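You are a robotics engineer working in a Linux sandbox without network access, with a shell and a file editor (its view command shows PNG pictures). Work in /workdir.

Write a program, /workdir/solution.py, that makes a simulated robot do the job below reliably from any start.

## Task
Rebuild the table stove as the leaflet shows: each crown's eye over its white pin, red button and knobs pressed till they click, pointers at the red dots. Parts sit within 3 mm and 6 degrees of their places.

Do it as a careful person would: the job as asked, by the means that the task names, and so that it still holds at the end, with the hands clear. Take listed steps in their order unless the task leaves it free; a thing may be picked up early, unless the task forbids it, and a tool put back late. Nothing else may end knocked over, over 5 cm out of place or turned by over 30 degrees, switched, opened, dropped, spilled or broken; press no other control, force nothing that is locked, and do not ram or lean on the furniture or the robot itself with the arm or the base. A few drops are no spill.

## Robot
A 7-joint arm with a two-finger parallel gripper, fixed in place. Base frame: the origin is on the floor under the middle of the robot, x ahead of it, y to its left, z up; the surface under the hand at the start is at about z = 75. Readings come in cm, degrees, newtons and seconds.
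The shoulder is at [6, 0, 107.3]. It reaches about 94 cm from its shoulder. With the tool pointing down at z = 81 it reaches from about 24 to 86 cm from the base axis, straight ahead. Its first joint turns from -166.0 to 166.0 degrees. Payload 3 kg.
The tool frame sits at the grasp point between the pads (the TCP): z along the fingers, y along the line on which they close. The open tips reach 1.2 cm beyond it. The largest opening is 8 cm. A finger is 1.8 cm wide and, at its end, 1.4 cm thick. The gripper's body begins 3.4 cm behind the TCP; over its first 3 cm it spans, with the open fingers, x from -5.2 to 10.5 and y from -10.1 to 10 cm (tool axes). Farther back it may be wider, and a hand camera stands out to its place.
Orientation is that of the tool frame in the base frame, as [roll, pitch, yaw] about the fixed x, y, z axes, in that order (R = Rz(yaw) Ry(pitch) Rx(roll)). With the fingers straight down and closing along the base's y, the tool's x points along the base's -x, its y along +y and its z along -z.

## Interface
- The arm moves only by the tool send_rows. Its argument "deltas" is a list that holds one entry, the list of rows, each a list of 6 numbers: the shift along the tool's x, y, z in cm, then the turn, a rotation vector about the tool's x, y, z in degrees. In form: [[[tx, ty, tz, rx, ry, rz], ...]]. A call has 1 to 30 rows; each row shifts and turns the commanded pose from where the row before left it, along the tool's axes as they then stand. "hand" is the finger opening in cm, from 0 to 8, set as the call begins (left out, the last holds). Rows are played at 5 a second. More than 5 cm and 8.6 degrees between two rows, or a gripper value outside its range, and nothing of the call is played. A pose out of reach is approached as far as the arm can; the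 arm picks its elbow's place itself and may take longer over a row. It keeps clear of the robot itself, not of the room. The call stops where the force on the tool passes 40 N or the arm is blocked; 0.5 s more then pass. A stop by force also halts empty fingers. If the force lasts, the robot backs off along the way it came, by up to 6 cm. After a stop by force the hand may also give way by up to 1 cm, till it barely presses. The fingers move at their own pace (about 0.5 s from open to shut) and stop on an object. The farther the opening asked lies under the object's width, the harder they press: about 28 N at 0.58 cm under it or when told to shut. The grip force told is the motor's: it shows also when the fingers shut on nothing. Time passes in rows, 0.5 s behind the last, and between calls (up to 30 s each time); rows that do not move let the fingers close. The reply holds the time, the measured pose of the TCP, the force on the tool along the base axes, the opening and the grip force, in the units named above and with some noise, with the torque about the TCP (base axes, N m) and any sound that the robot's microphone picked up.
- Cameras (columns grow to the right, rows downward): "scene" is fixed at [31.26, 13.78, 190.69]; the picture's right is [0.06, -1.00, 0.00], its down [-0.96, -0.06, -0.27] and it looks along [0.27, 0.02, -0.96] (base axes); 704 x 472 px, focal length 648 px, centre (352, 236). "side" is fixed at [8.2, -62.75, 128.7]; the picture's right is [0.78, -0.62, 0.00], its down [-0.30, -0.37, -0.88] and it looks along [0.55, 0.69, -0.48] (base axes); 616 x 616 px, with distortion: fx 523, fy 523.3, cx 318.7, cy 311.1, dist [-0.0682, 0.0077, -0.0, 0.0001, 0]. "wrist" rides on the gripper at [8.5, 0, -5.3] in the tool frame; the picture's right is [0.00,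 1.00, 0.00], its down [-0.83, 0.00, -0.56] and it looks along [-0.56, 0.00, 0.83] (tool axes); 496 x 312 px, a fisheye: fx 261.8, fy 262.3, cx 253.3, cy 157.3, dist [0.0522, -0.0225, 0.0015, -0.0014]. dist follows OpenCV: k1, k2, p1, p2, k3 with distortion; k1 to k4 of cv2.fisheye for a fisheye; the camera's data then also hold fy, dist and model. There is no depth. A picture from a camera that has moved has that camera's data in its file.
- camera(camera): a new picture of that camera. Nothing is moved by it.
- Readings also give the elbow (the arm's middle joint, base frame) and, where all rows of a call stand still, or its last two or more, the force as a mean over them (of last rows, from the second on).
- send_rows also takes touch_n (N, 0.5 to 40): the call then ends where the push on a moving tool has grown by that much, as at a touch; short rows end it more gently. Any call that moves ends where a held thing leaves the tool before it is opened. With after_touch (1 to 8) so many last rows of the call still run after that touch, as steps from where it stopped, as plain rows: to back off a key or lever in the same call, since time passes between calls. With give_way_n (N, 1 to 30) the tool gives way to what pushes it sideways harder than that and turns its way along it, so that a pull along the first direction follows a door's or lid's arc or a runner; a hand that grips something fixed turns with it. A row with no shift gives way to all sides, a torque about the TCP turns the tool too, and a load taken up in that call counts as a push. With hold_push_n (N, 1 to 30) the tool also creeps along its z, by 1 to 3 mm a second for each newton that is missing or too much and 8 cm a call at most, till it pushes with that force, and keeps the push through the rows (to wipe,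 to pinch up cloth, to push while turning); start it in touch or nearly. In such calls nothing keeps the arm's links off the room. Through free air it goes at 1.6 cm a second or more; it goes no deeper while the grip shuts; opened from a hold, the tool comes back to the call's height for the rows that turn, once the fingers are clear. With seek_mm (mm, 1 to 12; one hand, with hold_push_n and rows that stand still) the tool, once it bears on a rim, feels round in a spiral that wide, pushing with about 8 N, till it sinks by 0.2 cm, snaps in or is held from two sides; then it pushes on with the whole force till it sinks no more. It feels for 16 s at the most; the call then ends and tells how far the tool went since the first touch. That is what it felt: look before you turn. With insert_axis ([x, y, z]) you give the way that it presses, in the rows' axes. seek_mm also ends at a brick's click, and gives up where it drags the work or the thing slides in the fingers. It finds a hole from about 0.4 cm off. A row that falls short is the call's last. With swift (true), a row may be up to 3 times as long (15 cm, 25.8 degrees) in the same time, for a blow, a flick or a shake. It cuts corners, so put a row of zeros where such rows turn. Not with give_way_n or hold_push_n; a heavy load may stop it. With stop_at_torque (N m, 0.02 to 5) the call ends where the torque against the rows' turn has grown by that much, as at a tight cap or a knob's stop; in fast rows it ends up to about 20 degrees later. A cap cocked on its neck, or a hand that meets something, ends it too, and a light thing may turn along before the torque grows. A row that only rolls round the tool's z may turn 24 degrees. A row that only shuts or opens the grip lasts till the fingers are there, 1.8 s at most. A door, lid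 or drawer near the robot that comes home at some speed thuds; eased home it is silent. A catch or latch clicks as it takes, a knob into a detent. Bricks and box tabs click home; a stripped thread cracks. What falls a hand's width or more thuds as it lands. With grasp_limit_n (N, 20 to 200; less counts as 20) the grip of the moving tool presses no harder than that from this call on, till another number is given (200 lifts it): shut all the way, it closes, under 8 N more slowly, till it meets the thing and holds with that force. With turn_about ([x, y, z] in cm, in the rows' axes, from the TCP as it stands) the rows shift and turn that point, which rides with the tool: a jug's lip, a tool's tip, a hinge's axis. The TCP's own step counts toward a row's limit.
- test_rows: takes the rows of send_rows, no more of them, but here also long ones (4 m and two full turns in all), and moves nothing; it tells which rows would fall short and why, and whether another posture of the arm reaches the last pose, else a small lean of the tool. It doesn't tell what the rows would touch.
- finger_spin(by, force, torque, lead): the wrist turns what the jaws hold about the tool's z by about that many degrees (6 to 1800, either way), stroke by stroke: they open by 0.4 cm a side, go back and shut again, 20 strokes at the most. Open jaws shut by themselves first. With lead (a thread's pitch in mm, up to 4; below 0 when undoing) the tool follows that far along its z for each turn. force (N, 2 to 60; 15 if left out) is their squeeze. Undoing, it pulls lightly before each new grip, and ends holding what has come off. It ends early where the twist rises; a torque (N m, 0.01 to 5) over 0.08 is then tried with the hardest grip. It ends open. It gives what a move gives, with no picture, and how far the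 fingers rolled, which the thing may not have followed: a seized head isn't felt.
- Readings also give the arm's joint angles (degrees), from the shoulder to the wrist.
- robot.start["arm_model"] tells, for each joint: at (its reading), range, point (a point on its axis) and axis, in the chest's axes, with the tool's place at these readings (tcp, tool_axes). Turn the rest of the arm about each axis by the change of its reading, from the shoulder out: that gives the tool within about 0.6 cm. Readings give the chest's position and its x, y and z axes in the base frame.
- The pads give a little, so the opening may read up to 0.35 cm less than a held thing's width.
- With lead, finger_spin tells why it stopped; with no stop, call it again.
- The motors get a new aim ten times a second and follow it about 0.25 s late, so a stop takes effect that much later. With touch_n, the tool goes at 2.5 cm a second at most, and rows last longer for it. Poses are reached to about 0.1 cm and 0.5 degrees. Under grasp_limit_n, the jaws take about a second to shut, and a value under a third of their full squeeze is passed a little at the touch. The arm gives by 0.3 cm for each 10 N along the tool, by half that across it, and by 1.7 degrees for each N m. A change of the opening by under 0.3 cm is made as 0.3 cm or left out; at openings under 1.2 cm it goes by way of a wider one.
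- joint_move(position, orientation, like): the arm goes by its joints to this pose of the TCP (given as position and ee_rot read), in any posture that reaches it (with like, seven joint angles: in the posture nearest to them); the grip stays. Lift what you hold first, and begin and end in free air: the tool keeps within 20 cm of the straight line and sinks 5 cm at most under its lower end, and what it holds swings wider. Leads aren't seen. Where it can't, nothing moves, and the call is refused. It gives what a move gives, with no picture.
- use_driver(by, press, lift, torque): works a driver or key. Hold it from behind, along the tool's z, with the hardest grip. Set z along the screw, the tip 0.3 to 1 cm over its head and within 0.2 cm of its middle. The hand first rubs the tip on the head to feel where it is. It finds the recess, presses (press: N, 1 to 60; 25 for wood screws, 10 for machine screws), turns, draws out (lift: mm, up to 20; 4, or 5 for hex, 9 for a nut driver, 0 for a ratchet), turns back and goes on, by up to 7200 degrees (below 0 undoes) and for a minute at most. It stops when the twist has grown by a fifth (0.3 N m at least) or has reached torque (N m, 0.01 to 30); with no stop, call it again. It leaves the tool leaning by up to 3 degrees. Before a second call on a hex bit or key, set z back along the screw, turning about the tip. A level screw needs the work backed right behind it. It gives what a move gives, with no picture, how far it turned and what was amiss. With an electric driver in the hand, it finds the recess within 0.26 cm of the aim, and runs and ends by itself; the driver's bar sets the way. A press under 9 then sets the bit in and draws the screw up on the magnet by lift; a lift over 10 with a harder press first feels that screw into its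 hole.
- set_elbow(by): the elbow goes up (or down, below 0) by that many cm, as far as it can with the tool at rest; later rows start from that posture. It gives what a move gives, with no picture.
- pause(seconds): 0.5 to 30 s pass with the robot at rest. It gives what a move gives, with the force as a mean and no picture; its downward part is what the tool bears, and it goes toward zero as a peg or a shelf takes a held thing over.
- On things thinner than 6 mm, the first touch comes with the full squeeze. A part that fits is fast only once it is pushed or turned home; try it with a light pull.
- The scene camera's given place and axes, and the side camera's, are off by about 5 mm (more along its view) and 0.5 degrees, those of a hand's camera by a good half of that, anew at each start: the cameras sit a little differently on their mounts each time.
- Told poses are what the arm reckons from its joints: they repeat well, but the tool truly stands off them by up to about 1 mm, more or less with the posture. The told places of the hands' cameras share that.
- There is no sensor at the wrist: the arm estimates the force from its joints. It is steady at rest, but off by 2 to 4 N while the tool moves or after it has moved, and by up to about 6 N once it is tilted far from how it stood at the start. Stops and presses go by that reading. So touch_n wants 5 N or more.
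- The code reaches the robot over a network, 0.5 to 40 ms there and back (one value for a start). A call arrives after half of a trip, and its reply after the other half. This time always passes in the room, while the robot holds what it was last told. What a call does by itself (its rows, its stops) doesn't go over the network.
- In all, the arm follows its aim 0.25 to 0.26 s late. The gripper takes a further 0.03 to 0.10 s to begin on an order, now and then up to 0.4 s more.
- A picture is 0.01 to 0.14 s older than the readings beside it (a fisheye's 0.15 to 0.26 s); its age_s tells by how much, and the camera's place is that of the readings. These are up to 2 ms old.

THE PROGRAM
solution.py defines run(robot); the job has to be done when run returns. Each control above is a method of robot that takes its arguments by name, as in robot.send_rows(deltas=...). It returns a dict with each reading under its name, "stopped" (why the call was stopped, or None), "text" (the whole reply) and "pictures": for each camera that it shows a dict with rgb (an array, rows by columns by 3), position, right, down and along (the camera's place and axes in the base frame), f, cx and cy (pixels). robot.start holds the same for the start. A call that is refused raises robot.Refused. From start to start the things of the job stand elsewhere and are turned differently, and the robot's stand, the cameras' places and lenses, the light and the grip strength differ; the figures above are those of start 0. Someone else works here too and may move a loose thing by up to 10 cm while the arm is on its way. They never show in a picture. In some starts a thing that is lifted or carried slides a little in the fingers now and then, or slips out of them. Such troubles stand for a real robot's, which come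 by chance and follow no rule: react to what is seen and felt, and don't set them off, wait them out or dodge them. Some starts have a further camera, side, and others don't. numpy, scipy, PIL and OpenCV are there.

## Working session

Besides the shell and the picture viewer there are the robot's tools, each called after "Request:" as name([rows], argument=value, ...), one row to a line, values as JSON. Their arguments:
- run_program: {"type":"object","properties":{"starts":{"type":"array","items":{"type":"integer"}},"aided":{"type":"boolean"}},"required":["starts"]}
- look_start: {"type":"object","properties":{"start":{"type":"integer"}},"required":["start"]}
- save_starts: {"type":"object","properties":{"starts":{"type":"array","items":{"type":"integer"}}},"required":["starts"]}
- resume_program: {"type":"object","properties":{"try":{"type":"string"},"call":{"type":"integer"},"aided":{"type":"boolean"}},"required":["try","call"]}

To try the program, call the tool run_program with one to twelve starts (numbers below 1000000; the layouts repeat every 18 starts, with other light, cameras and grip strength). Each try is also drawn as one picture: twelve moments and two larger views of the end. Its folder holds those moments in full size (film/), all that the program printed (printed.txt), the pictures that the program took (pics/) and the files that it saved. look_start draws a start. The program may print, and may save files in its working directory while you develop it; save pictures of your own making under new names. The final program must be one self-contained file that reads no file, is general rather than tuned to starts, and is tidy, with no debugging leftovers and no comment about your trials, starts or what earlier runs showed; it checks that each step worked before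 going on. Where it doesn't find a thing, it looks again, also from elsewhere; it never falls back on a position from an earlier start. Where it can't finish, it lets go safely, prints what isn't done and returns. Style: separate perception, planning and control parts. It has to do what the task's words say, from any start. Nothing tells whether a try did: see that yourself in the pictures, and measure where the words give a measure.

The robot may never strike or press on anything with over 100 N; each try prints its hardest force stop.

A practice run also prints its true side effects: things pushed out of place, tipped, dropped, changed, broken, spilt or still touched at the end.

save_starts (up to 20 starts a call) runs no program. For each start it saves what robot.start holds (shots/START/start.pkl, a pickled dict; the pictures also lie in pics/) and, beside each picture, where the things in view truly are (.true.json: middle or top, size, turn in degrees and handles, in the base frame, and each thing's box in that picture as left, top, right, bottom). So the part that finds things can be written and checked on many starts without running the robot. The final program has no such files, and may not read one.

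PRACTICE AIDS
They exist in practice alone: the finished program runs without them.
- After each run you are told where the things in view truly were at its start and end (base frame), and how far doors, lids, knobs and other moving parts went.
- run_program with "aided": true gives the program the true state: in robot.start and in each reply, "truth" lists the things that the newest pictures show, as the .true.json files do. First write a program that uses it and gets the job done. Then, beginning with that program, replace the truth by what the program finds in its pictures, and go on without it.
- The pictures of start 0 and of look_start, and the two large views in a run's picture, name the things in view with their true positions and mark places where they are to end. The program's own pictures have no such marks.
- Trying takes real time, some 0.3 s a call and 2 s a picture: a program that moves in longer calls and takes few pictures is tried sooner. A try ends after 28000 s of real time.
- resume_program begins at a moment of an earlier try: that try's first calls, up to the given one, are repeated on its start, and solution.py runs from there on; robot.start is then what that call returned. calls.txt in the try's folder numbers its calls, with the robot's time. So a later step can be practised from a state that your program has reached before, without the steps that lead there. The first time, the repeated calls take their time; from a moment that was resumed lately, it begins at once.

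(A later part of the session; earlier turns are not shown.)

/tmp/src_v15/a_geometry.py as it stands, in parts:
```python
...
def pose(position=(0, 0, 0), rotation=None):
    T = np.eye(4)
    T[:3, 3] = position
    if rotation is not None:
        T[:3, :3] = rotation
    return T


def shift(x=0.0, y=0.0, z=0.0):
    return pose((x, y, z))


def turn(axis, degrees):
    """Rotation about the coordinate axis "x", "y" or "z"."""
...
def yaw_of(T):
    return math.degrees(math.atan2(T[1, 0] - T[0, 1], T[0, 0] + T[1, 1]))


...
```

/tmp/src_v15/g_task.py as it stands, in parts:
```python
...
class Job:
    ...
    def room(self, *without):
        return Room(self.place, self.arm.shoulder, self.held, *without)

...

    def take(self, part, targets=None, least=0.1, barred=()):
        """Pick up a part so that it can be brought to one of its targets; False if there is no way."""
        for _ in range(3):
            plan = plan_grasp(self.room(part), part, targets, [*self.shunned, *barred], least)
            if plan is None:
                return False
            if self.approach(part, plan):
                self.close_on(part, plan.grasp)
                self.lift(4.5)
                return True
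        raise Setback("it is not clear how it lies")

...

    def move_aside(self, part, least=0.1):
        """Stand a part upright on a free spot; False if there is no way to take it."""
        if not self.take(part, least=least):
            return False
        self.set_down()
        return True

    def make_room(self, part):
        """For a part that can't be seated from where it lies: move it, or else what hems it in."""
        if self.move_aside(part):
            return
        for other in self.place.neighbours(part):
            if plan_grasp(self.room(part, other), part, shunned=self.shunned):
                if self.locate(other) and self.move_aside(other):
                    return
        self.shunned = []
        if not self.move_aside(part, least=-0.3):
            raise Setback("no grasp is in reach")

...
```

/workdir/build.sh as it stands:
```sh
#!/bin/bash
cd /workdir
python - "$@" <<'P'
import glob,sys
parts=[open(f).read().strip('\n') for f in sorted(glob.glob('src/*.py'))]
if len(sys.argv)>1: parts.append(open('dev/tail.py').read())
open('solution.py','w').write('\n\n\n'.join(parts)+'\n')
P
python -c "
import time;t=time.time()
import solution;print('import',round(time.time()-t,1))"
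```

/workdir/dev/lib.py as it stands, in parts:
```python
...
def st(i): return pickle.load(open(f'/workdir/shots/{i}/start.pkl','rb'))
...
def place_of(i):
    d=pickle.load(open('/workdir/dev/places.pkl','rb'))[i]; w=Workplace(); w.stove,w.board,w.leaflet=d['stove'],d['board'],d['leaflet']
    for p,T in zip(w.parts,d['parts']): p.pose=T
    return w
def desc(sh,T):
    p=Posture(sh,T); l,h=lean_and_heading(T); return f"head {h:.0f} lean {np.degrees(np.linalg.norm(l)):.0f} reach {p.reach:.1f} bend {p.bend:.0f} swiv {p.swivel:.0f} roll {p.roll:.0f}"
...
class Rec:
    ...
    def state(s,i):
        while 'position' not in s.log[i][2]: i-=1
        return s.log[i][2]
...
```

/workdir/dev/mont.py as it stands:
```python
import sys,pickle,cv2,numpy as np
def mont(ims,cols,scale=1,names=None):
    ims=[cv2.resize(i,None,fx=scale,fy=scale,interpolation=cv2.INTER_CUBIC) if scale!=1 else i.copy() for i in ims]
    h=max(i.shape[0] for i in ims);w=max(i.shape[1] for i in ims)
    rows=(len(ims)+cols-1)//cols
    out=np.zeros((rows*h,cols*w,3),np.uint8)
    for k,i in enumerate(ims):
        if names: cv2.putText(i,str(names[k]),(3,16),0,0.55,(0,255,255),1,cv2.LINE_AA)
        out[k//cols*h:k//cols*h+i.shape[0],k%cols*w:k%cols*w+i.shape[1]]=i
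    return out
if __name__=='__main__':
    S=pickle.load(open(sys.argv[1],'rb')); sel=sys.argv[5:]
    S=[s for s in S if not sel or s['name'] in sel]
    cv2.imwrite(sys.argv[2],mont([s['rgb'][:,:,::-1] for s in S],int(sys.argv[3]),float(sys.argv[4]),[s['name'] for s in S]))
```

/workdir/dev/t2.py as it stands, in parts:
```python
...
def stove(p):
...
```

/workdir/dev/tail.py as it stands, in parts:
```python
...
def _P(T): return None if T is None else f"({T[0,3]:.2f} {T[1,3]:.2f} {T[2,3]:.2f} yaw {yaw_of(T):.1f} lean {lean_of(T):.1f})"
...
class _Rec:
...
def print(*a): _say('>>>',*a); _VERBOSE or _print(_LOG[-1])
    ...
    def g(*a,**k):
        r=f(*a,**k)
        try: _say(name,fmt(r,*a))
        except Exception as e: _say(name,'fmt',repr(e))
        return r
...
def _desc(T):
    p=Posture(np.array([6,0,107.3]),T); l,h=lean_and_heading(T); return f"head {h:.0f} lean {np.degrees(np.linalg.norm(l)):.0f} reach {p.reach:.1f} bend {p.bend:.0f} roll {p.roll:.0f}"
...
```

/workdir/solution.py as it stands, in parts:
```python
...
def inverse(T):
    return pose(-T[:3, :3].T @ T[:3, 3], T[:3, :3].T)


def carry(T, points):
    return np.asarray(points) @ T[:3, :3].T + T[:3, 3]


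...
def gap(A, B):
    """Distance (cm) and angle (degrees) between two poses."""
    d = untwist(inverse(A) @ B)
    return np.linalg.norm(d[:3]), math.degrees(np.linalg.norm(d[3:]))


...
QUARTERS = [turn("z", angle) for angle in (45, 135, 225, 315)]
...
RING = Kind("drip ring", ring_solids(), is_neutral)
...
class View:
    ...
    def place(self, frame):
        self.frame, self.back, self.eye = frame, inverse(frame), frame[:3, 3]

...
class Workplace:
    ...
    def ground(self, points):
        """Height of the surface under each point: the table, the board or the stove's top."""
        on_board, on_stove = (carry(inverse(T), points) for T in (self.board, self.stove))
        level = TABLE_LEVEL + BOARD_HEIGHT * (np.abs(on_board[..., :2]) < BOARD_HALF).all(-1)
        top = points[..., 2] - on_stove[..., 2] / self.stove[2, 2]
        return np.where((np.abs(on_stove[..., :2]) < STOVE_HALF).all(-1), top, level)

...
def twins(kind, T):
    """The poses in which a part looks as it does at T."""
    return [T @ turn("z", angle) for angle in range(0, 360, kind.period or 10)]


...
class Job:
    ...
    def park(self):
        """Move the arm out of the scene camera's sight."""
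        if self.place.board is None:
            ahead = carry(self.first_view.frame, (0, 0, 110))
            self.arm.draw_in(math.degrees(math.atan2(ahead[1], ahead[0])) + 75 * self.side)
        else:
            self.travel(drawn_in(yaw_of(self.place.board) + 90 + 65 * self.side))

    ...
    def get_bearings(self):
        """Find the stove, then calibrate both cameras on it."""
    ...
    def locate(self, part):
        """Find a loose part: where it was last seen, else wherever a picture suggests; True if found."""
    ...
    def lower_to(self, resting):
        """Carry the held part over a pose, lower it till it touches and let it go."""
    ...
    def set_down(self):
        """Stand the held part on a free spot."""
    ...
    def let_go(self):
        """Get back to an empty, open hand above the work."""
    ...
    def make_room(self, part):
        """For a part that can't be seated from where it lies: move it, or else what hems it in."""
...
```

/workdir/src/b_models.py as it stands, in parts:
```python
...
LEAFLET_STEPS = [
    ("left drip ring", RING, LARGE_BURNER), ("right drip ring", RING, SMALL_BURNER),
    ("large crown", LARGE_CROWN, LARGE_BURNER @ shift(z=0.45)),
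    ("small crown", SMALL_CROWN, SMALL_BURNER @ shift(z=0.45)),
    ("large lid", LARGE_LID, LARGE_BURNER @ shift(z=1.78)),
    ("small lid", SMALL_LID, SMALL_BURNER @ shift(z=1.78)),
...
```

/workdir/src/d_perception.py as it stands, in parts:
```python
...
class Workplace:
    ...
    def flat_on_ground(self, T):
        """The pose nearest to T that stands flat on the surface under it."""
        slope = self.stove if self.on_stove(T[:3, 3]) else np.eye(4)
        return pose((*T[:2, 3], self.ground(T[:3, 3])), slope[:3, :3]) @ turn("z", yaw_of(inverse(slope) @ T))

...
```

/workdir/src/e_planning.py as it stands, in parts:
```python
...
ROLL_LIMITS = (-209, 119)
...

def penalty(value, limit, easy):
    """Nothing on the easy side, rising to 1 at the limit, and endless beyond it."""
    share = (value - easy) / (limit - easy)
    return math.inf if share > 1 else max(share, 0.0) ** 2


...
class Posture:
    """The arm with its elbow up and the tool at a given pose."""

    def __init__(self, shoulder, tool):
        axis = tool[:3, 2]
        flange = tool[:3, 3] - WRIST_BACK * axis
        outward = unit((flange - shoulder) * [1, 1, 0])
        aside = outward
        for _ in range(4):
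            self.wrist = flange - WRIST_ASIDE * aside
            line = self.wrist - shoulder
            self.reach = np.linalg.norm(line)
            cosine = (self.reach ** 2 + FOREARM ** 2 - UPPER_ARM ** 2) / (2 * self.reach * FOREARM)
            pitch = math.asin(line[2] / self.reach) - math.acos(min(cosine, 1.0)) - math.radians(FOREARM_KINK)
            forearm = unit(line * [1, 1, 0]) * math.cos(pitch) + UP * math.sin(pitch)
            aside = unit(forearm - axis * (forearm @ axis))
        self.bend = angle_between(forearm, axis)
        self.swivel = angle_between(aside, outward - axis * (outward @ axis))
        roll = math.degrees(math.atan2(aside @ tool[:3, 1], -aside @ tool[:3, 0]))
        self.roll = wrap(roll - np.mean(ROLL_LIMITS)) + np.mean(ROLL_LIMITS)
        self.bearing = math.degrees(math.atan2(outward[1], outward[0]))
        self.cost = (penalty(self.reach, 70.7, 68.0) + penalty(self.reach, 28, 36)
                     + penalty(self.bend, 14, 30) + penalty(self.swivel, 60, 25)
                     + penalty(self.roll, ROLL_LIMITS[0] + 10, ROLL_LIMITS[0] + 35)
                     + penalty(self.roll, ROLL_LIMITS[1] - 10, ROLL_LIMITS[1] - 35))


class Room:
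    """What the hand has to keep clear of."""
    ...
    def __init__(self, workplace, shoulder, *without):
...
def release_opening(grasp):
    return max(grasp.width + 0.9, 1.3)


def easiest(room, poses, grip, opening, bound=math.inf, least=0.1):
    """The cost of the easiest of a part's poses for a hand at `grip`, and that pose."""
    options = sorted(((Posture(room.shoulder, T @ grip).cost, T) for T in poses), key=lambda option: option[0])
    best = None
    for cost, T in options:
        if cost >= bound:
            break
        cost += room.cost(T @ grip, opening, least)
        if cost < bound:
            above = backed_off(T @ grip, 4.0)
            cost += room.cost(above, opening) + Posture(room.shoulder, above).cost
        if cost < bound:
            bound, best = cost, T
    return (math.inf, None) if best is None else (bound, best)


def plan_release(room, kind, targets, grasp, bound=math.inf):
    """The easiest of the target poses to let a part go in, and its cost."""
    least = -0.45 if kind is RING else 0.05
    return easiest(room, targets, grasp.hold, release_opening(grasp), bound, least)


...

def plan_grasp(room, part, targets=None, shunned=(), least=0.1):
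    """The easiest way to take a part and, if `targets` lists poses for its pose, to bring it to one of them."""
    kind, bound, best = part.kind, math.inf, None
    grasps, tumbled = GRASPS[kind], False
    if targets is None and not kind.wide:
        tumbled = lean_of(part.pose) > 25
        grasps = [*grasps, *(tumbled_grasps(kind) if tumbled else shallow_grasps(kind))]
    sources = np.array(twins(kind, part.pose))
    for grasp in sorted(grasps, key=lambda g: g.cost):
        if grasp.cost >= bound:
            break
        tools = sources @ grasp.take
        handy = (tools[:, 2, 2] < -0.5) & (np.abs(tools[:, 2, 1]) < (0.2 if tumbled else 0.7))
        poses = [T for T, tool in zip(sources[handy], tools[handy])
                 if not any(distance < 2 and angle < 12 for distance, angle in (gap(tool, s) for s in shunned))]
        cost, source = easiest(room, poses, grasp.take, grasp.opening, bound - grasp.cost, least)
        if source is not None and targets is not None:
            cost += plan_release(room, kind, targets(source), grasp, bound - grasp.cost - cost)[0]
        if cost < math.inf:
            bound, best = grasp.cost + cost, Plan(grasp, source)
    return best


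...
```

```bash
cd /workdir; export OMP_NUM_THREADS=1 OPENBLAS_NUM_THREADS=1; nproc; cat > dev/t130.py <<'E'
exec(open('dev/lib.py').read())
from multiprocessing import Pool
print([np.round(r) for r in st(0)['arm_model']['range']])
sh=np.array([6,0,107.3])
LIM=[14,60]
_init=Posture.__init__
def init(self,shoulder,tool):
    _init(self,shoulder,tool)
    self.cost=(penalty(self.reach, 70.7, 68.0) + penalty(self.reach, 28, 36)
                     + penalty(self.bend, LIM[0], 30) + penalty(self.swivel, LIM[1], 25)
                     + penalty(self.roll, ROLL_LIMITS[0] + 10, ROLL_LIMITS[0] + 35)
                     + penalty(self.roll, ROLL_LIMITS[1] - 10, ROLL_LIMITS[1] - 35))
Posture.__init__=init
def mk(L,k,xy,yaw):
    w=place_of(L); p=w.parts[k]
    for q in w.parts[:k]: q.seated=True; q.pose=w.stove@q.seat
    for q in w.parts[k+1:]: q.pose=None
    T=w.stove@shift(*xy,0); p.pose=w.flat_on_ground(shift(T[0,3],T[1,3],76.2)@turn('z',yaw_of(w.stove)+yaw)); return w,p
def one(i):
    rng=np.random.default_rng(i); L=int(rng.integers(18)); k=int(rng.choice([2,3,4,5,8,10]))
    r=LEAFLET_STEPS[k][1].radius; g=rng.uniform(0,4.0); x=rng.uniform(-19,19)
    w,p=mk(L,k,(x,-12-r-g),rng.uniform(0,360)); room=Room(w,sh,p); res=[]
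    for lim in ((14,60),(7,80),(-1,181)):
        LIM[:]=lim
        pl=plan_grasp(room,p,least=-0.3)
        res.append(None if pl is None else desc(sh,pl.source@pl.grasp.take))
        if pl is not None: break
    return i,L,p.name,round(x,1),round(g,1),round(p.pose[2,3],1),round(float(np.linalg.norm((p.middle-sh)[:2])),0),res
with Pool(4) as P_:
    for r in P_.imap(one,range(60)): print(r,flush=True)
E
timeout 280 python3 dev/t130.py
```

```text
1
[array([-164.,  164.]), array([-99.,  99.]), array([-164.,  164.]), array([  6., 174.]), array([-164.,  164.]), array([-33., 179.]), array([-209.,  119.])]
(0, 15, 'small lid', -17.4, 1.1, np.float64(75.0), 56.0, ['head 136 lean 16 reach 49.2 bend 30 swiv 26 roll -61'])
(1, 8, 'small lid', -13.5, 3.8, np.float64(75.0), 52.0, ['head 142 lean 16 reach 45.0 bend 22 swiv 35 roll -65'])
(2, 15, 'small crown', 11.9, 1.2, np.float64(75.0), 42.0, [None, 'head -177 lean 12 reach 46.3 bend 12 swiv 5 roll -164'])
(3, 14, 'large crown', 11.4, 0.9, np.float64(75.0), 39.0, ['head 101 lean 20 reach 36.0 bend 29 swiv 33 roll -27'])
(4, 13, 'red button', 18.1, 2.0, np.float64(75.0), 41.0, ['head -121 lean 18 reach 39.0 bend 15 swiv 56 roll 59'])
(5, 12, 'left knob', 0.6, 3.2, np.float64(75.0), 44.0, [None, 'head 13 lean 12 reach 47.9 bend 15 swiv 4 roll 20'])
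(6, 8, 'small lid', -5.0, 1.4, np.float64(75.0), 50.0, ['head 15 lean 16 reach 52.4 bend 15 swiv 4 roll 16'])
(7, 17, 'small lid', 10.5, 3.6, np.float64(75.0), 40.0, [None, 'head -9 lean 12 reach 44.1 bend 11 swiv 17 roll 45'])
(8, 12, 'small crown', -6.9, 3.9, np.float64(75.0), 47.0, ['head 149 lean 24 reach 41.5 bend 24 swiv 54 roll -47'])
(9, 7, 'red button', 3.9, 1.1, np.float64(75.0), 35.0, [None, 'head -3 lean 6 reach 42.2 bend 13 swiv 3 roll 18'])
(10, 13, 'red button', 12.5, 0.8, np.float64(75.0), 43.0, [None, 'head -176 lean 12 reach 47.5 bend 13 swiv 4 roll -167'])
(11, 2, 'large crown', 3.9, 2.0, np.float64(75.0), 46.0, ['head -10 lean 0 reach 38.0 bend 14 swiv 0 roll 25'])
(12, 11, 'small crown', -11.8, 3.8, np.float64(76.2), 73.0, ['head 172 lean 12 reach 63.6 bend 44 swiv 11 roll -89'])
(13, 16, 'red button', 11.8, 3.4, np.float64(76.2), 57.0, ['head 89 lean 6 reach 49.7 bend 28 swiv 10 roll -105'])
(14, 2, 'left knob', 7.7, 1.4, np.float64(75.0), 46.0, [None, 'head 175 lean 18 reach 49.0 bend 10 swiv 20 roll -141'])
(15, 16, 'left knob', -5.9, 3.3, np.float64(75.0), 40.0, ['head 91 lean 18 reach 35.7 bend 23 swiv 41 roll -142'])
(16, 9, 'small lid', -15.4, 1.7, np.float64(75.0), 54.0, ['head 145 lean 16 reach 46.9 bend 25 swiv 31 roll -65'])
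(17, 13, 'red button', 2.2, 0.6, np.float64(75.0), 46.0, [None, 'head -177 lean 18 reach 48.1 bend 11 swiv 26 roll -128'])
(18, 16, 'large lid', -8.3, 2.9, np.float64(75.0), 37.0, ['head 95 lean 20 reach 34.5 bend 24 swiv 45 roll -150'])
(19, 10, 'large lid', -8.6, 3.7, np.float64(75.0), 49.0, ['head 2 lean 4 reach 42.6 bend 22 swiv 4 roll 24'])
(20, 16, 'small crown', -14.4, 1.8, np.float64(75.0), 32.0, ['head 93 lean 28 reach 30.9 bend 30 swiv 57 roll -161'])
(21, 5, 'left knob', 8.0, 2.4, np.float64(75.0), 42.0, [None, 'head -168 lean 12 reach 47.0 bend 12 swiv 4 roll -170'])
(22, 13, 'large lid', -15.6, 0.8, np.float64(75.0), 54.0, ['head 145 lean 16 reach 47.2 bend 25 swiv 31 roll -66'])
(23, 0, 'left knob', -14.1, 2.6, np.float64(76.2), 77.0, ['head 127 lean 6 reach 68.3 bend 54 swiv 4 roll -93'])
(24, 6, 'small crown', 2.8, 1.6, np.float64(76.2), 69.0, ['head 179 lean 0 reach 61.1 bend 42 swiv 0 roll -167'])
(25, 9, 'large crown', -10.8, 0.0, np.float64(75.0), 52.0, ['head 177 lean 4 reach 43.2 bend 16 swiv 7 roll -131'])
(26, 15, 'large lid', -16.4, 0.9, np.float64(75.0), 55.0, ['head 137 lean 16 reach 48.1 bend 28 swiv 27 roll -60'])
(27, 0, 'left knob', -14.4, 1.3, np.float64(76.2), 76.0, ['head 112 lean 6 reach 68.4 bend 56 swiv 4 roll -79'])
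(28, 11, 'red button', 10.1, 3.5, np.float64(75.0), 51.0, ['head 139 lean 18 reach 46.8 bend 35 swiv 23 roll -39'])
(29, 16, 'large crown', 0.7, 2.0, np.float64(76.2), 46.0, ['head 41 lean 4 reach 39.6 bend 21 swiv 6 roll -35'])
(30, 1, 'small crown', -15.5, 1.7, np.float64(75.0), 54.0, ['head 178 lean 4 reach 45.4 bend 18 swiv 7 roll -128'])
(31, 9, 'red button', 6.6, 0.3, np.float64(75.0), 45.0, [None, 'head -180 lean 18 reach 46.9 bend 9 swiv 30 roll -127'])
(32, 15, 'large crown', -4.7, 2.3, np.float64(75.0), 47.0, ['head 161 lean 20 reach 42.0 bend 16 swiv 54 roll -64'])
(33, 15, 'large lid', 15.5, 2.3, np.float64(75.0), 39.0, [None, 'head 32 lean 12 reach 43.7 bend 11 swiv 17 roll -44'])
(34, 1, 'large crown', -9.8, 3.5, np.float64(75.0), 49.0, ['head 4 lean 0 reach 40.9 bend 17 swiv 0 roll 35'])
(35, 1, 'large lid', 16.5, 1.8, np.float64(75.0), 40.0, [None, 'head 171 lean 12 reach 44.2 bend 10 swiv 12 roll -150'])
(36, 6, 'small crown', 15.0, 1.6, np.float64(76.2), 72.0, ['head -178 lean 0 reach 64.1 bend 46 swiv 0 roll -161'])
(37, 2, 'left knob', -16.4, 2.6, np.float64(75.0), 55.0, ['head 163 lean 6 reach 46.0 bend 19 swiv 11 roll -113'])
(38, 4, 'large lid', 8.4, 1.0, np.float64(76.2), 66.0, ['head 88 lean 0 reach 57.8 bend 37 swiv 0 roll -85'])
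(39, 17, 'small lid', -13.8, 2.2, np.float64(75.0), 53.0, ['head 150 lean 16 reach 45.4 bend 22 swiv 35 roll -67'])
(40, 10, 'left knob', 16.8, 2.8, np.float64(75.0), 44.0, ['head 51 lean 18 reach 41.6 bend 14 swiv 51 roll -112'])
(41, 11, 'red button', -14.2, 3.1, np.float64(76.2), 75.0, ['head 145 lean 6 reach 66.9 bend 53 swiv 4 roll -73'])
(42, 1, 'left knob', 13.6, 1.8, np.float64(75.0), 41.0, [None, 'head -174 lean 12 reach 46.3 bend 11 swiv 3 roll -172'])
(43, 9, 'small lid', -18.2, 0.2, np.float64(75.0), 57.0, ['head 142 lean 16 reach 49.8 bend 29 swiv 27 roll -66'])
(44, 12, 'large crown', -3.6, 1.0, np.float64(75.0), 47.0, ['head 164 lean 20 reach 43.0 bend 15 swiv 53 roll -70'])
(45, 16, 'small lid', 10.0, 2.1, np.float64(76.2), 56.0, ['head 77 lean 0 reach 47.6 bend 25 swiv 0 roll -81'])
(46, 9, 'red button', -8.6, 0.3, np.float64(75.0), 52.0, ['head 174 lean 24 reach 47.0 bend 15 swiv 58 roll -71'])
(47, 1, 'left knob', -1.3, 3.0, np.float64(75.0), 45.0, [None, 'head -168 lean 12 reach 49.3 bend 15 swiv 4 roll -156'])
(48, 2, 'large lid', 0.5, 2.4, np.float64(75.0), 46.0, [None, 'head 10 lean 12 reach 50.6 bend 16 swiv 0 roll 11'])
(49, 0, 'large lid', -4.1, 2.4, np.float64(76.2), 69.0, ['head 80 lean 0 reach 61.0 bend 41 swiv 0 roll -47'])
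(50, 14, 'left knob', 1.8, 3.3, np.float64(75.0), 48.0, ['head 102 lean 12 reach 42.8 bend 27 swiv 20 roll -46'])
(51, 6, 'red button', -9.3, 1.2, np.float64(76.2), 67.0, ['head 2 lean 18 reach 65.5 bend 68 swiv 0 roll -0'])
(52, 17, 'small lid', 0.7, 2.3, np.float64(75.0), 44.0, [None, 'head 2 lean 16 reach 46.7 bend 11 swiv 24 roll 53'])
(53, 13, 'large crown', -6.4, 2.9, np.float64(75.0), 47.0, ['head 156 lean 16 reach 41.1 bend 16 swiv 44 roll -69'])
(54, 5, 'small crown', -16.0, 2.1, np.float64(75.0), 54.0, ['head 168 lean 8 reach 45.4 bend 17 swiv 17 roll -105'])
(55, 17, 'left knob', -10.7, 3.5, np.float64(75.0), 50.0, ['head -7 lean 0 reach 42.1 bend 19 swiv 0 roll 47'])
(56, 6, 'left knob', 18.3, 0.1, np.float64(76.2), 72.0, ['head 83 lean 18 reach 67.4 bend 65 swiv 9 roll -47'])
(57, 1, 'left knob', 13.0, 1.9, np.float64(75.0), 41.0, [None, 'head 33 lean 18 reach 42.6 bend 7 swiv 47 roll -74'])
(58, 9, 'small crown', -9.8, 3.5, np.float64(75.0), 49.0, ['head -155 lean 16 reach 51.5 bend 14 swiv 6 roll -158'])
(59, 14, 'small lid', -14.6, 3.3, np.float64(76.2), 65.0, ['head 97 lean 4 reach 57.0 bend 38 swiv 4 roll -62'])
```

```bash
cd /workdir; export OMP_NUM_THREADS=1 OPENBLAS_NUM_THREADS=1; cp solution.py /tmp/solution_v15.py; cat dev/ed.py; python3 - <<'E'
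def sub(f,a,b):
    s=open(f).read(); assert s.count(a)==1,(f,a,s.count(a)); open(f,'w').write(s.replace(a,b))
e='src/e_planning.py'; g='src/g_task.py'
sub(e,'''def penalty(value, limit, easy):''','''class Limits(NamedTuple):
    """How near the fingers may come to things, and how straight the wrist may get."""
    gap: float = 0.1
    bend: float = 14


USUAL, LAST_RESORTS = Limits(), (Limits(bend=6), Limits(gap=-0.3, bend=6))


def penalty(value, limit, easy):''')
sub(e,'def __init__(self, shoulder, tool):','def __init__(self, shoulder, tool, limits=USUAL):')
sub(e,'penalty(self.bend, 14, 30)','penalty(self.bend, limits.bend, 30)')
sub(e,'''def easiest(room, poses, grip, opening, bound=math.inf, least=0.1):''','''def easiest(room, poses, grip, opening, bound, limits):''')
sub(e,'''    options = sorted(((Posture(room.shoulder, T @ grip).cost, T) for T in poses), key=lambda option: option[0])
    best = None
    for cost, T in options:''','''    options = ((Posture(room.shoulder, T @ grip, limits).cost, T) for T in poses)
    best = None
    for cost, T in sorted(options, key=lambda option: option[0]):''')
sub(e,'cost += room.cost(T @ grip, opening, least)','cost += room.cost(T @ grip, opening, limits.gap)')
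sub(e,'Posture(room.shoulder, above).cost','Posture(room.shoulder, above, limits).cost')
sub(e,'''    least = -0.45 if kind is RING else 0.05
    return easiest(room, targets, grasp.hold, release_opening(grasp), bound, least)''','''    limits = Limits(gap=-0.45 if kind is RING else 0.05)
    return easiest(room, targets, grasp.hold, release_opening(grasp), bound, limits)''')
sub(e,'shunned=(), least=0.1):','shunned=(), limits=USUAL):')
sub(e,'bound - grasp.cost, least)','bound - grasp.cost, limits)')
sub(g,'def take(self, part, targets=None, least=0.1, barred=()):','def take(self, part, targets=None, limits=USUAL, barred=()):')
sub(g,'[*self.shunned, *barred], least)','[*self.shunned, *barred], limits)')
sub(g,'def move_aside(self, part, least=0.1):','def move_aside(self, part, limits=USUAL):')
sub(g,'self.take(part, least=least)','self.take(part, limits=limits)')
sub(g,'''        self.shunned = []
        if not self.move_aside(part, least=-0.3):
            raise''','''        if not any(self.move_aside(part, limits) for limits in LAST_RESORTS):
            self.shunned = []
            raise''')
E
grep -n "easiest(\|least" src/e_planning.py src/g_task.py; cat dev/tail.py
```

```text
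def sub(f,a,b,n=1):
    s=open(f).read(); assert s.count(a)>=1,(f,a); open(f,'w').write(s.replace(a,b) if n==0 else s.replace(a,b,n))
def between(f,a,b,new):
    s=open(f).read(); i=s.index(a); j=s.index(b,i) if b else len(s); open(f,'w').write(s[:i]+new+s[j:])
A,B,C,D,E,F,G=[f'/workdir/src/{x}.py' for x in ('a_geometry','b_models','c_camera','d_perception','e_planning','f_control','g_task')]
TAIL='/workdir/dev/tail.py'
src/e_planning.py:101:        for cloud, (least, most) in zip(self.clouds, self.extents):
src/e_planning.py:102:            if (least < high).all() and (most > low).all():
src/e_planning.py:115:    def cost(self, tool, opening, least=0.1):
src/e_planning.py:116:        """Grows as the hand gets near things; the fingers may come as near as `least`."""
src/e_planning.py:119:            cost += sum(penalty(c, least, 0.7) for c in self.clearances(fingers(round(opening, 1)), tool)) / 2
src/e_planning.py:274:def easiest(room, poses, grip, opening, bound, limits):
src/e_planning.py:293:    return easiest(room, targets, grasp.hold, release_opening(grasp), bound, limits)
src/e_planning.py:316:        cost, source = easiest(room, poses, grasp.take, grasp.opening, bound - grasp.cost, limits)
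src/g_task.py:125:        if fit(FITTINGS, self.place.stove, masked, leeway(0.1, 0.1, 0.1, 0.1, 0.1, 0.2), least=0.2).score < CONVINCING:
src/g_task.py:142:        found = fit(FITTINGS, self.place.stove, views, slack, about, least=0.1)
src/g_task.py:145:                                                about=about, reaches=COARSE, least=0.1)])[0]
src/g_task.py:154:                    pose(carry(inverse(self.place.board), point)), least=0.05)
src/g_task.py:161:        least = DOUBTFUL if self.maybe_caught(part) else CREDIBLE
src/g_task.py:170:            if found.score < least or np.linalg.norm(middle - point) > 7 or self.place.is_taken(part, middle):
# ---- development only ----
import pickle, time, sys, traceback
def _P(T): return None if T is None else f"({T[0,3]:.2f} {T[1,3]:.2f} {T[2,3]:.2f} yaw {yaw_of(T):.1f} lean {lean_of(T):.1f})"
def _U(T): u=untwist(T); return f"[{u[0]:.2f} {u[1]:.2f} {u[2]:.2f} | {np.degrees(u[3]):.1f} {np.degrees(u[4]):.1f} {np.degrees(u[5]):.1f}]"
class _Rec:
    def __init__(s,r): s.r=r; s.start=r.start; s.Refused=r.Refused; s.log=[('start',None,r.start)]; s.last=r.start
    def __getattr__(s,n):
        def call(**k):
            out=getattr(s.r,n)(**k); s.log.append((n,k,out))
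            if n!='camera':
                s.last=out
                if out.get('stopped') or out.get('heard') or 'short' in out.get('text',''): _say('   !',str(out.get('stopped'))[:60],out.get('heard'),out['position'],out['force'],out['grip_width'], 'SHORT' if 'short' in out['text'] else '')
            return out
        return call
_R=[None]; _LOG=[]
def _say(*a):
    line=f"#{len(_R[0].log)-1} t{_R[0].last['clock']:.0f} "+' '.join(map(str,a)); _LOG.append(line)
    if _VERBOSE: _print(line)
_VERBOSE=False; _print=print
def print(*a): _say('>>>',*a); _VERBOSE or _print(_LOG[-1])
def _wrap(owner,name,fmt):
    f=getattr(owner,name) if owner else globals()[name]
    def g(*a,**k):
        r=f(*a,**k)
        try: _say(name,fmt(r,*a))
        except Exception as e: _say(name,'fmt',repr(e))
        return r
    if owner: setattr(owner,name,g)
    else: globals()[name]=g
def _desc(T):
    p=Posture(np.array([6,0,107.3]),T); l,h=lean_and_heading(T); return f"head {h:.0f} lean {np.degrees(np.linalg.norm(l)):.0f} reach {p.reach:.1f} bend {p.bend:.0f} roll {p.roll:.0f}"
_wrap(None,'calibrate',lambda r,v,s:f"{len(v)} views stove {_P(r[0])} corr {_U(r[1])} rates {[round(float(rate(FITTINGS,r[0],[x])),2) for x in v]}")
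_wrap(Workplace,'take_stock',lambda r,w,*a:'; '.join(f"{p.name} {_P(p.pose)}" for p in w.parts if not p.seated))
_wrap(Job,'examine',lambda r,j,p,pt:f"{p.name} at {np.round(pt,1)} -> {r} {_P(p.pose)}")
_wrap(None,'find_in_hand',lambda r,k,tool,hold,v:f"score {r.score:.2f} change {_U(inverse(hold)@inverse(r.pose)@tool)} width {_R[0].last['grip_width']}")
_wrap(None,'plan_grasp',lambda r,room,p,*a:f"{p.name} "+(f"cost {r.grasp.cost:.1f} {_U(r.grasp.take@DOWN)} {_desc(r.source@r.grasp.take)}" if r else 'NONE'))
_wrap(None,'plan_set_down',lambda r,room,k,g,s:f"{_P(r)} {_desc(r@g.hold)}")
_wrap(Workplace,'candidates',lambda r,w,p,v:f"{p.name} {[np.round(x,1).tolist() for x in r]}")
_wrap(Job,'insert',lambda r,j,p:f"{p.name} {r} left {_U(inverse(j.over_seat(p,0))@j.arm.pose)} {_desc(j.arm.pose)} j7 {j.arm.roll}")
_wrap(Job,'sits_well',lambda r,j,p,v,l:f"{p.name} {r} {len(v)}v {_U(inverse(j.place.stove@p.seat)@p.pose)} sight {share_in_sight(p.kind.model,p.pose,[x.behind(j.place.bodies(p)) for x in v]):.2f}")
_wrap(Arm,'draw_in',lambda r,a,b:f"{b:.0f} {a.state['joint angles']}")
_wrap(Job,'advance',lambda r,j,p:f"==== {p.name} {p.seated}")
_wrap(Job,'inspect',lambda r,j:f"==== {[p.name for p in j.place.parts if not p.seated]}")
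_wrap(None,'find_stove',lambda r,*a:f"{r.score:.2f} {_P(r.pose)}")
_fit0=fit; _id0=identify; _ft0=fit_turn
def fit(*a,**k):
    r=_fit0(*a,**k); c=sys._getframe(1).f_code.co_name
    if c in('find_near','track_stove','track_board','survey'): _say('  fit in',c,f"score {r.score:.2f} change {_U(inverse(a[1]@(a[4] if len(a)>4 else np.eye(4)))@r.pose@(a[4] if len(a)>4 else np.eye(4)))}")
    return r
def fit_turn(*a,**k):
    r=_ft0(*a,**k); c=sys._getframe(1).f_code.co_name
    if c in('refit','sits_well') and a[0].marks: _say('  turn in',c,f"score {r.score:.2f} marks {marks_seen(a[0],r.pose,a[2]):.2f} change {_U(inverse(a[1])@r.pose)}")
    return r
_rf0=refit
def refit(*a,**k):
    r=_rf0(*a,**k)
    if sys._getframe(1).f_code.co_name=='approach': _say('  refit',f"score {r.score:.2f} marks {marks_seen(a[0],r.pose,a[2]):.2f} change {_U(inverse(a[1])@r.pose)}")
    return r
def identify(*a,**k):
    r=_id0(*a,**k)
    if sys._getframe(1).f_code.co_name=='find_near': _say('  identify',f"{len(a[2])} views score {r.score:.2f} marks {marks_seen(a[0],r.pose,a[2]):.2f} {_P(r.pose)}")
    return r
_SNAP={}
def _snap(j):
    w=j.place
    return dict(stove=w.stove,board=w.board,leaflet=w.leaflet,parts=[(p.pose,p.seated) for p in w.parts],corr=dict(j.cameras.corrections),mount=j.cameras.mount,shoulder=j.arm.shoulder,side=j.side,opening=j.arm.opening)
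_adv0=Job.advance
def _adv(j,p):
    _SNAP[len(_R[0].log)-1]=_snap(j); return _adv0(j,p)
Job.advance=_adv
_wrap(Job,'is_home',lambda r,j,p:f"{p.name} {r}")
_wrap(Job,'look_at_cloth',lambda r,j,p:f"{np.round(r.mean(0),1)} area {len(r)/4:.0f} home {j.tangle and np.round(j.tangle.home,1)}")
_wrap(Job,'gauge_heap',lambda r,j,c:f"{np.round(r.mean(0),1)} outline {np.round(c.mean(0),1)} volume {len(r)/8:.0f}")
_wrap(None,'plan_cloth_pickup',lambda r,*a:r is not None and f"{_P(r)} {_desc(r)}")
_wrap(None,'hole_seen',lambda r,T,v:f"{r:.2f} {_P(T)} {len(v)}v")
_wrap(None,'plan_pinch',lambda r,*a:f"{_P(r)} {_desc(r)}")
_wrap(None,'plan_cloth_release',lambda r,*a:r is not None and f"{_P(r)} {_desc(r)}")
_wrap(None,'rake_stroke',lambda r,*a:f"{_P(r[0])} -> {_P(r[-1])}")
_wrap(None,'plan_pull',lambda r,*a:f"{len(r)} {_P(r[0])} {_desc(r[0])} -> {_P(r[-1])} {_desc(r[-1])}")
_wrap(None,'find_table_edge',lambda r,v,g:f"{r.score:.2f} {_P(r.pose)} {_U(inverse(g)@r.pose)}")
_wrap(None,'swing_to_trail',lambda r,*a:f'{r:.0f}')
_wrap(Arm,'pinch_up',lambda r,a:f'{a.state["position"]} {a.state["force"]} width {a.width}')
_wrap(None,'find_slipped_support',lambda r,*a:f'{r.score:.2f} {_P(r.pose)}')
_wrap(None,'find_snag',lambda r,s,c:f'{np.round(r-s,1)}')
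_tug0=Arm.tug
def _tug(a,*poses):
    n=len(_R[0].log); _tug0(a,*poses)
    _say('   tug',a.width,' '.join(f"{o['position'][0]:.1f}:{-o['force'][0]:.0f}"+('!' if o['stopped'] else '') for _,_,o in _R[0].log[n-1:]))
Arm.tug=_tug
_run=run
def run(robot):
    _R[0]=_Rec(robot); t0=time.process_time()
    try: _run(_R[0])
    except Exception: _print(traceback.format_exc())
    finally:
        _say('cpu',round(time.process_time()-t0))
        open('log.txt','w').write('\n'.join(_LOG)+'\n')
        for n,k,o in _R[0].log:
            for p in o.get('pictures',{}).values(): p['rgb']=cv2.imencode('.png',np.asarray(p['rgb'],np.uint8))[1]
        pickle.dump(_R[0].log,open('rec.pkl','wb')); pickle.dump(_SNAP,open('snap.pkl','wb'))
```

```bash
cd /workdir; export OMP_NUM_THREADS=1 OPENBLAS_NUM_THREADS=1; cat > dev/x30.py <<'E'

def _strip_pose(j,p,rng):
    w=j.place; keep=p.pose
    for n in range(14):
        x=rng.uniform(-4,17); g=rng.uniform(0.6,2.6)
        T=w.stove@shift(x,-12-p.kind.radius-g,0)
        p.pose=w.flat_on_ground(shift(T[0,3],T[1,3],76.2)@turn('z',yaw_of(w.stove)+rng.choice([45,135,225,315])))
        rim=(p.kind.radius+0.3)*np.array([q[:3,0] for q in QUARTERS])
        if np.ptp(w.ground(p.pose[:3,3]+rim))>0.1: continue
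        if plan_grasp(j.room(p),p) is None:
            T=p.pose; p.pose=keep; return T
    p.pose=keep
def _run(robot):
    j=Job(robot); j.get_bearings(); rng=np.random.default_rng(int(abs(j.place.stove[0,3])*1000))
    for k in rng.permutation([8,5,10,3,4])[:2]:
        p=j.place.parts[k]
        try:
            T=_strip_pose(j,p,rng)
            if T is None: _print('no hard place for',p.name); continue
            if not j.locate(p) or not j.take(p): _print('not taken',p.name); continue
            for drop in (0.0,0.6,1.2,2.0,3.0):
                _,rest=easiest(j.room(),[shift(z=drop)@t for t in twins(p.kind,T)],j.grasp.hold,release_opening(j.grasp),math.inf,Limits(0.05,6))
                if rest is not None: break
            if rest is None: _print('no way down',p.name); j.set_down(); continue
            _print('PUT',p.name,_P(T),'drop',drop,_desc(rest@j.grasp.hold))
            j.lower_to(rest); p.pose=j.place.flat_on_ground(p.pose)
        except Setback as e:
            _print('setup',e); j.let_go(); continue
        for n in range(4):
            try:
                if not j.locate(p): _print('lost'); break
                _print('AT',p.name,_P(p.pose),np.round(carry(inverse(j.place.stove),p.middle),1))
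                j.make_room(p); _print('MOVED',p.name,_P(p.pose),j.arm.state['joint angles']); break
            except Setback as e:
                _print('setback',e,j.arm.state['joint angles']); j.let_go()
    j.park()
_co=Job.close_on
def _close(j,p,g):
    try: _co(j,p,g)
    finally: _print('  close',p.name,_desc(j.arm.pose),j.arm.state['joint angles'],'off',np.round(gap(j.arm.pose,p.pose@g.take),2),'w',j.arm.width)
Job.close_on=_close
E
./build.sh dev; cat dev/x30.py >> solution.py; python3 -c "import solution"
```

```text
import 0.7
```

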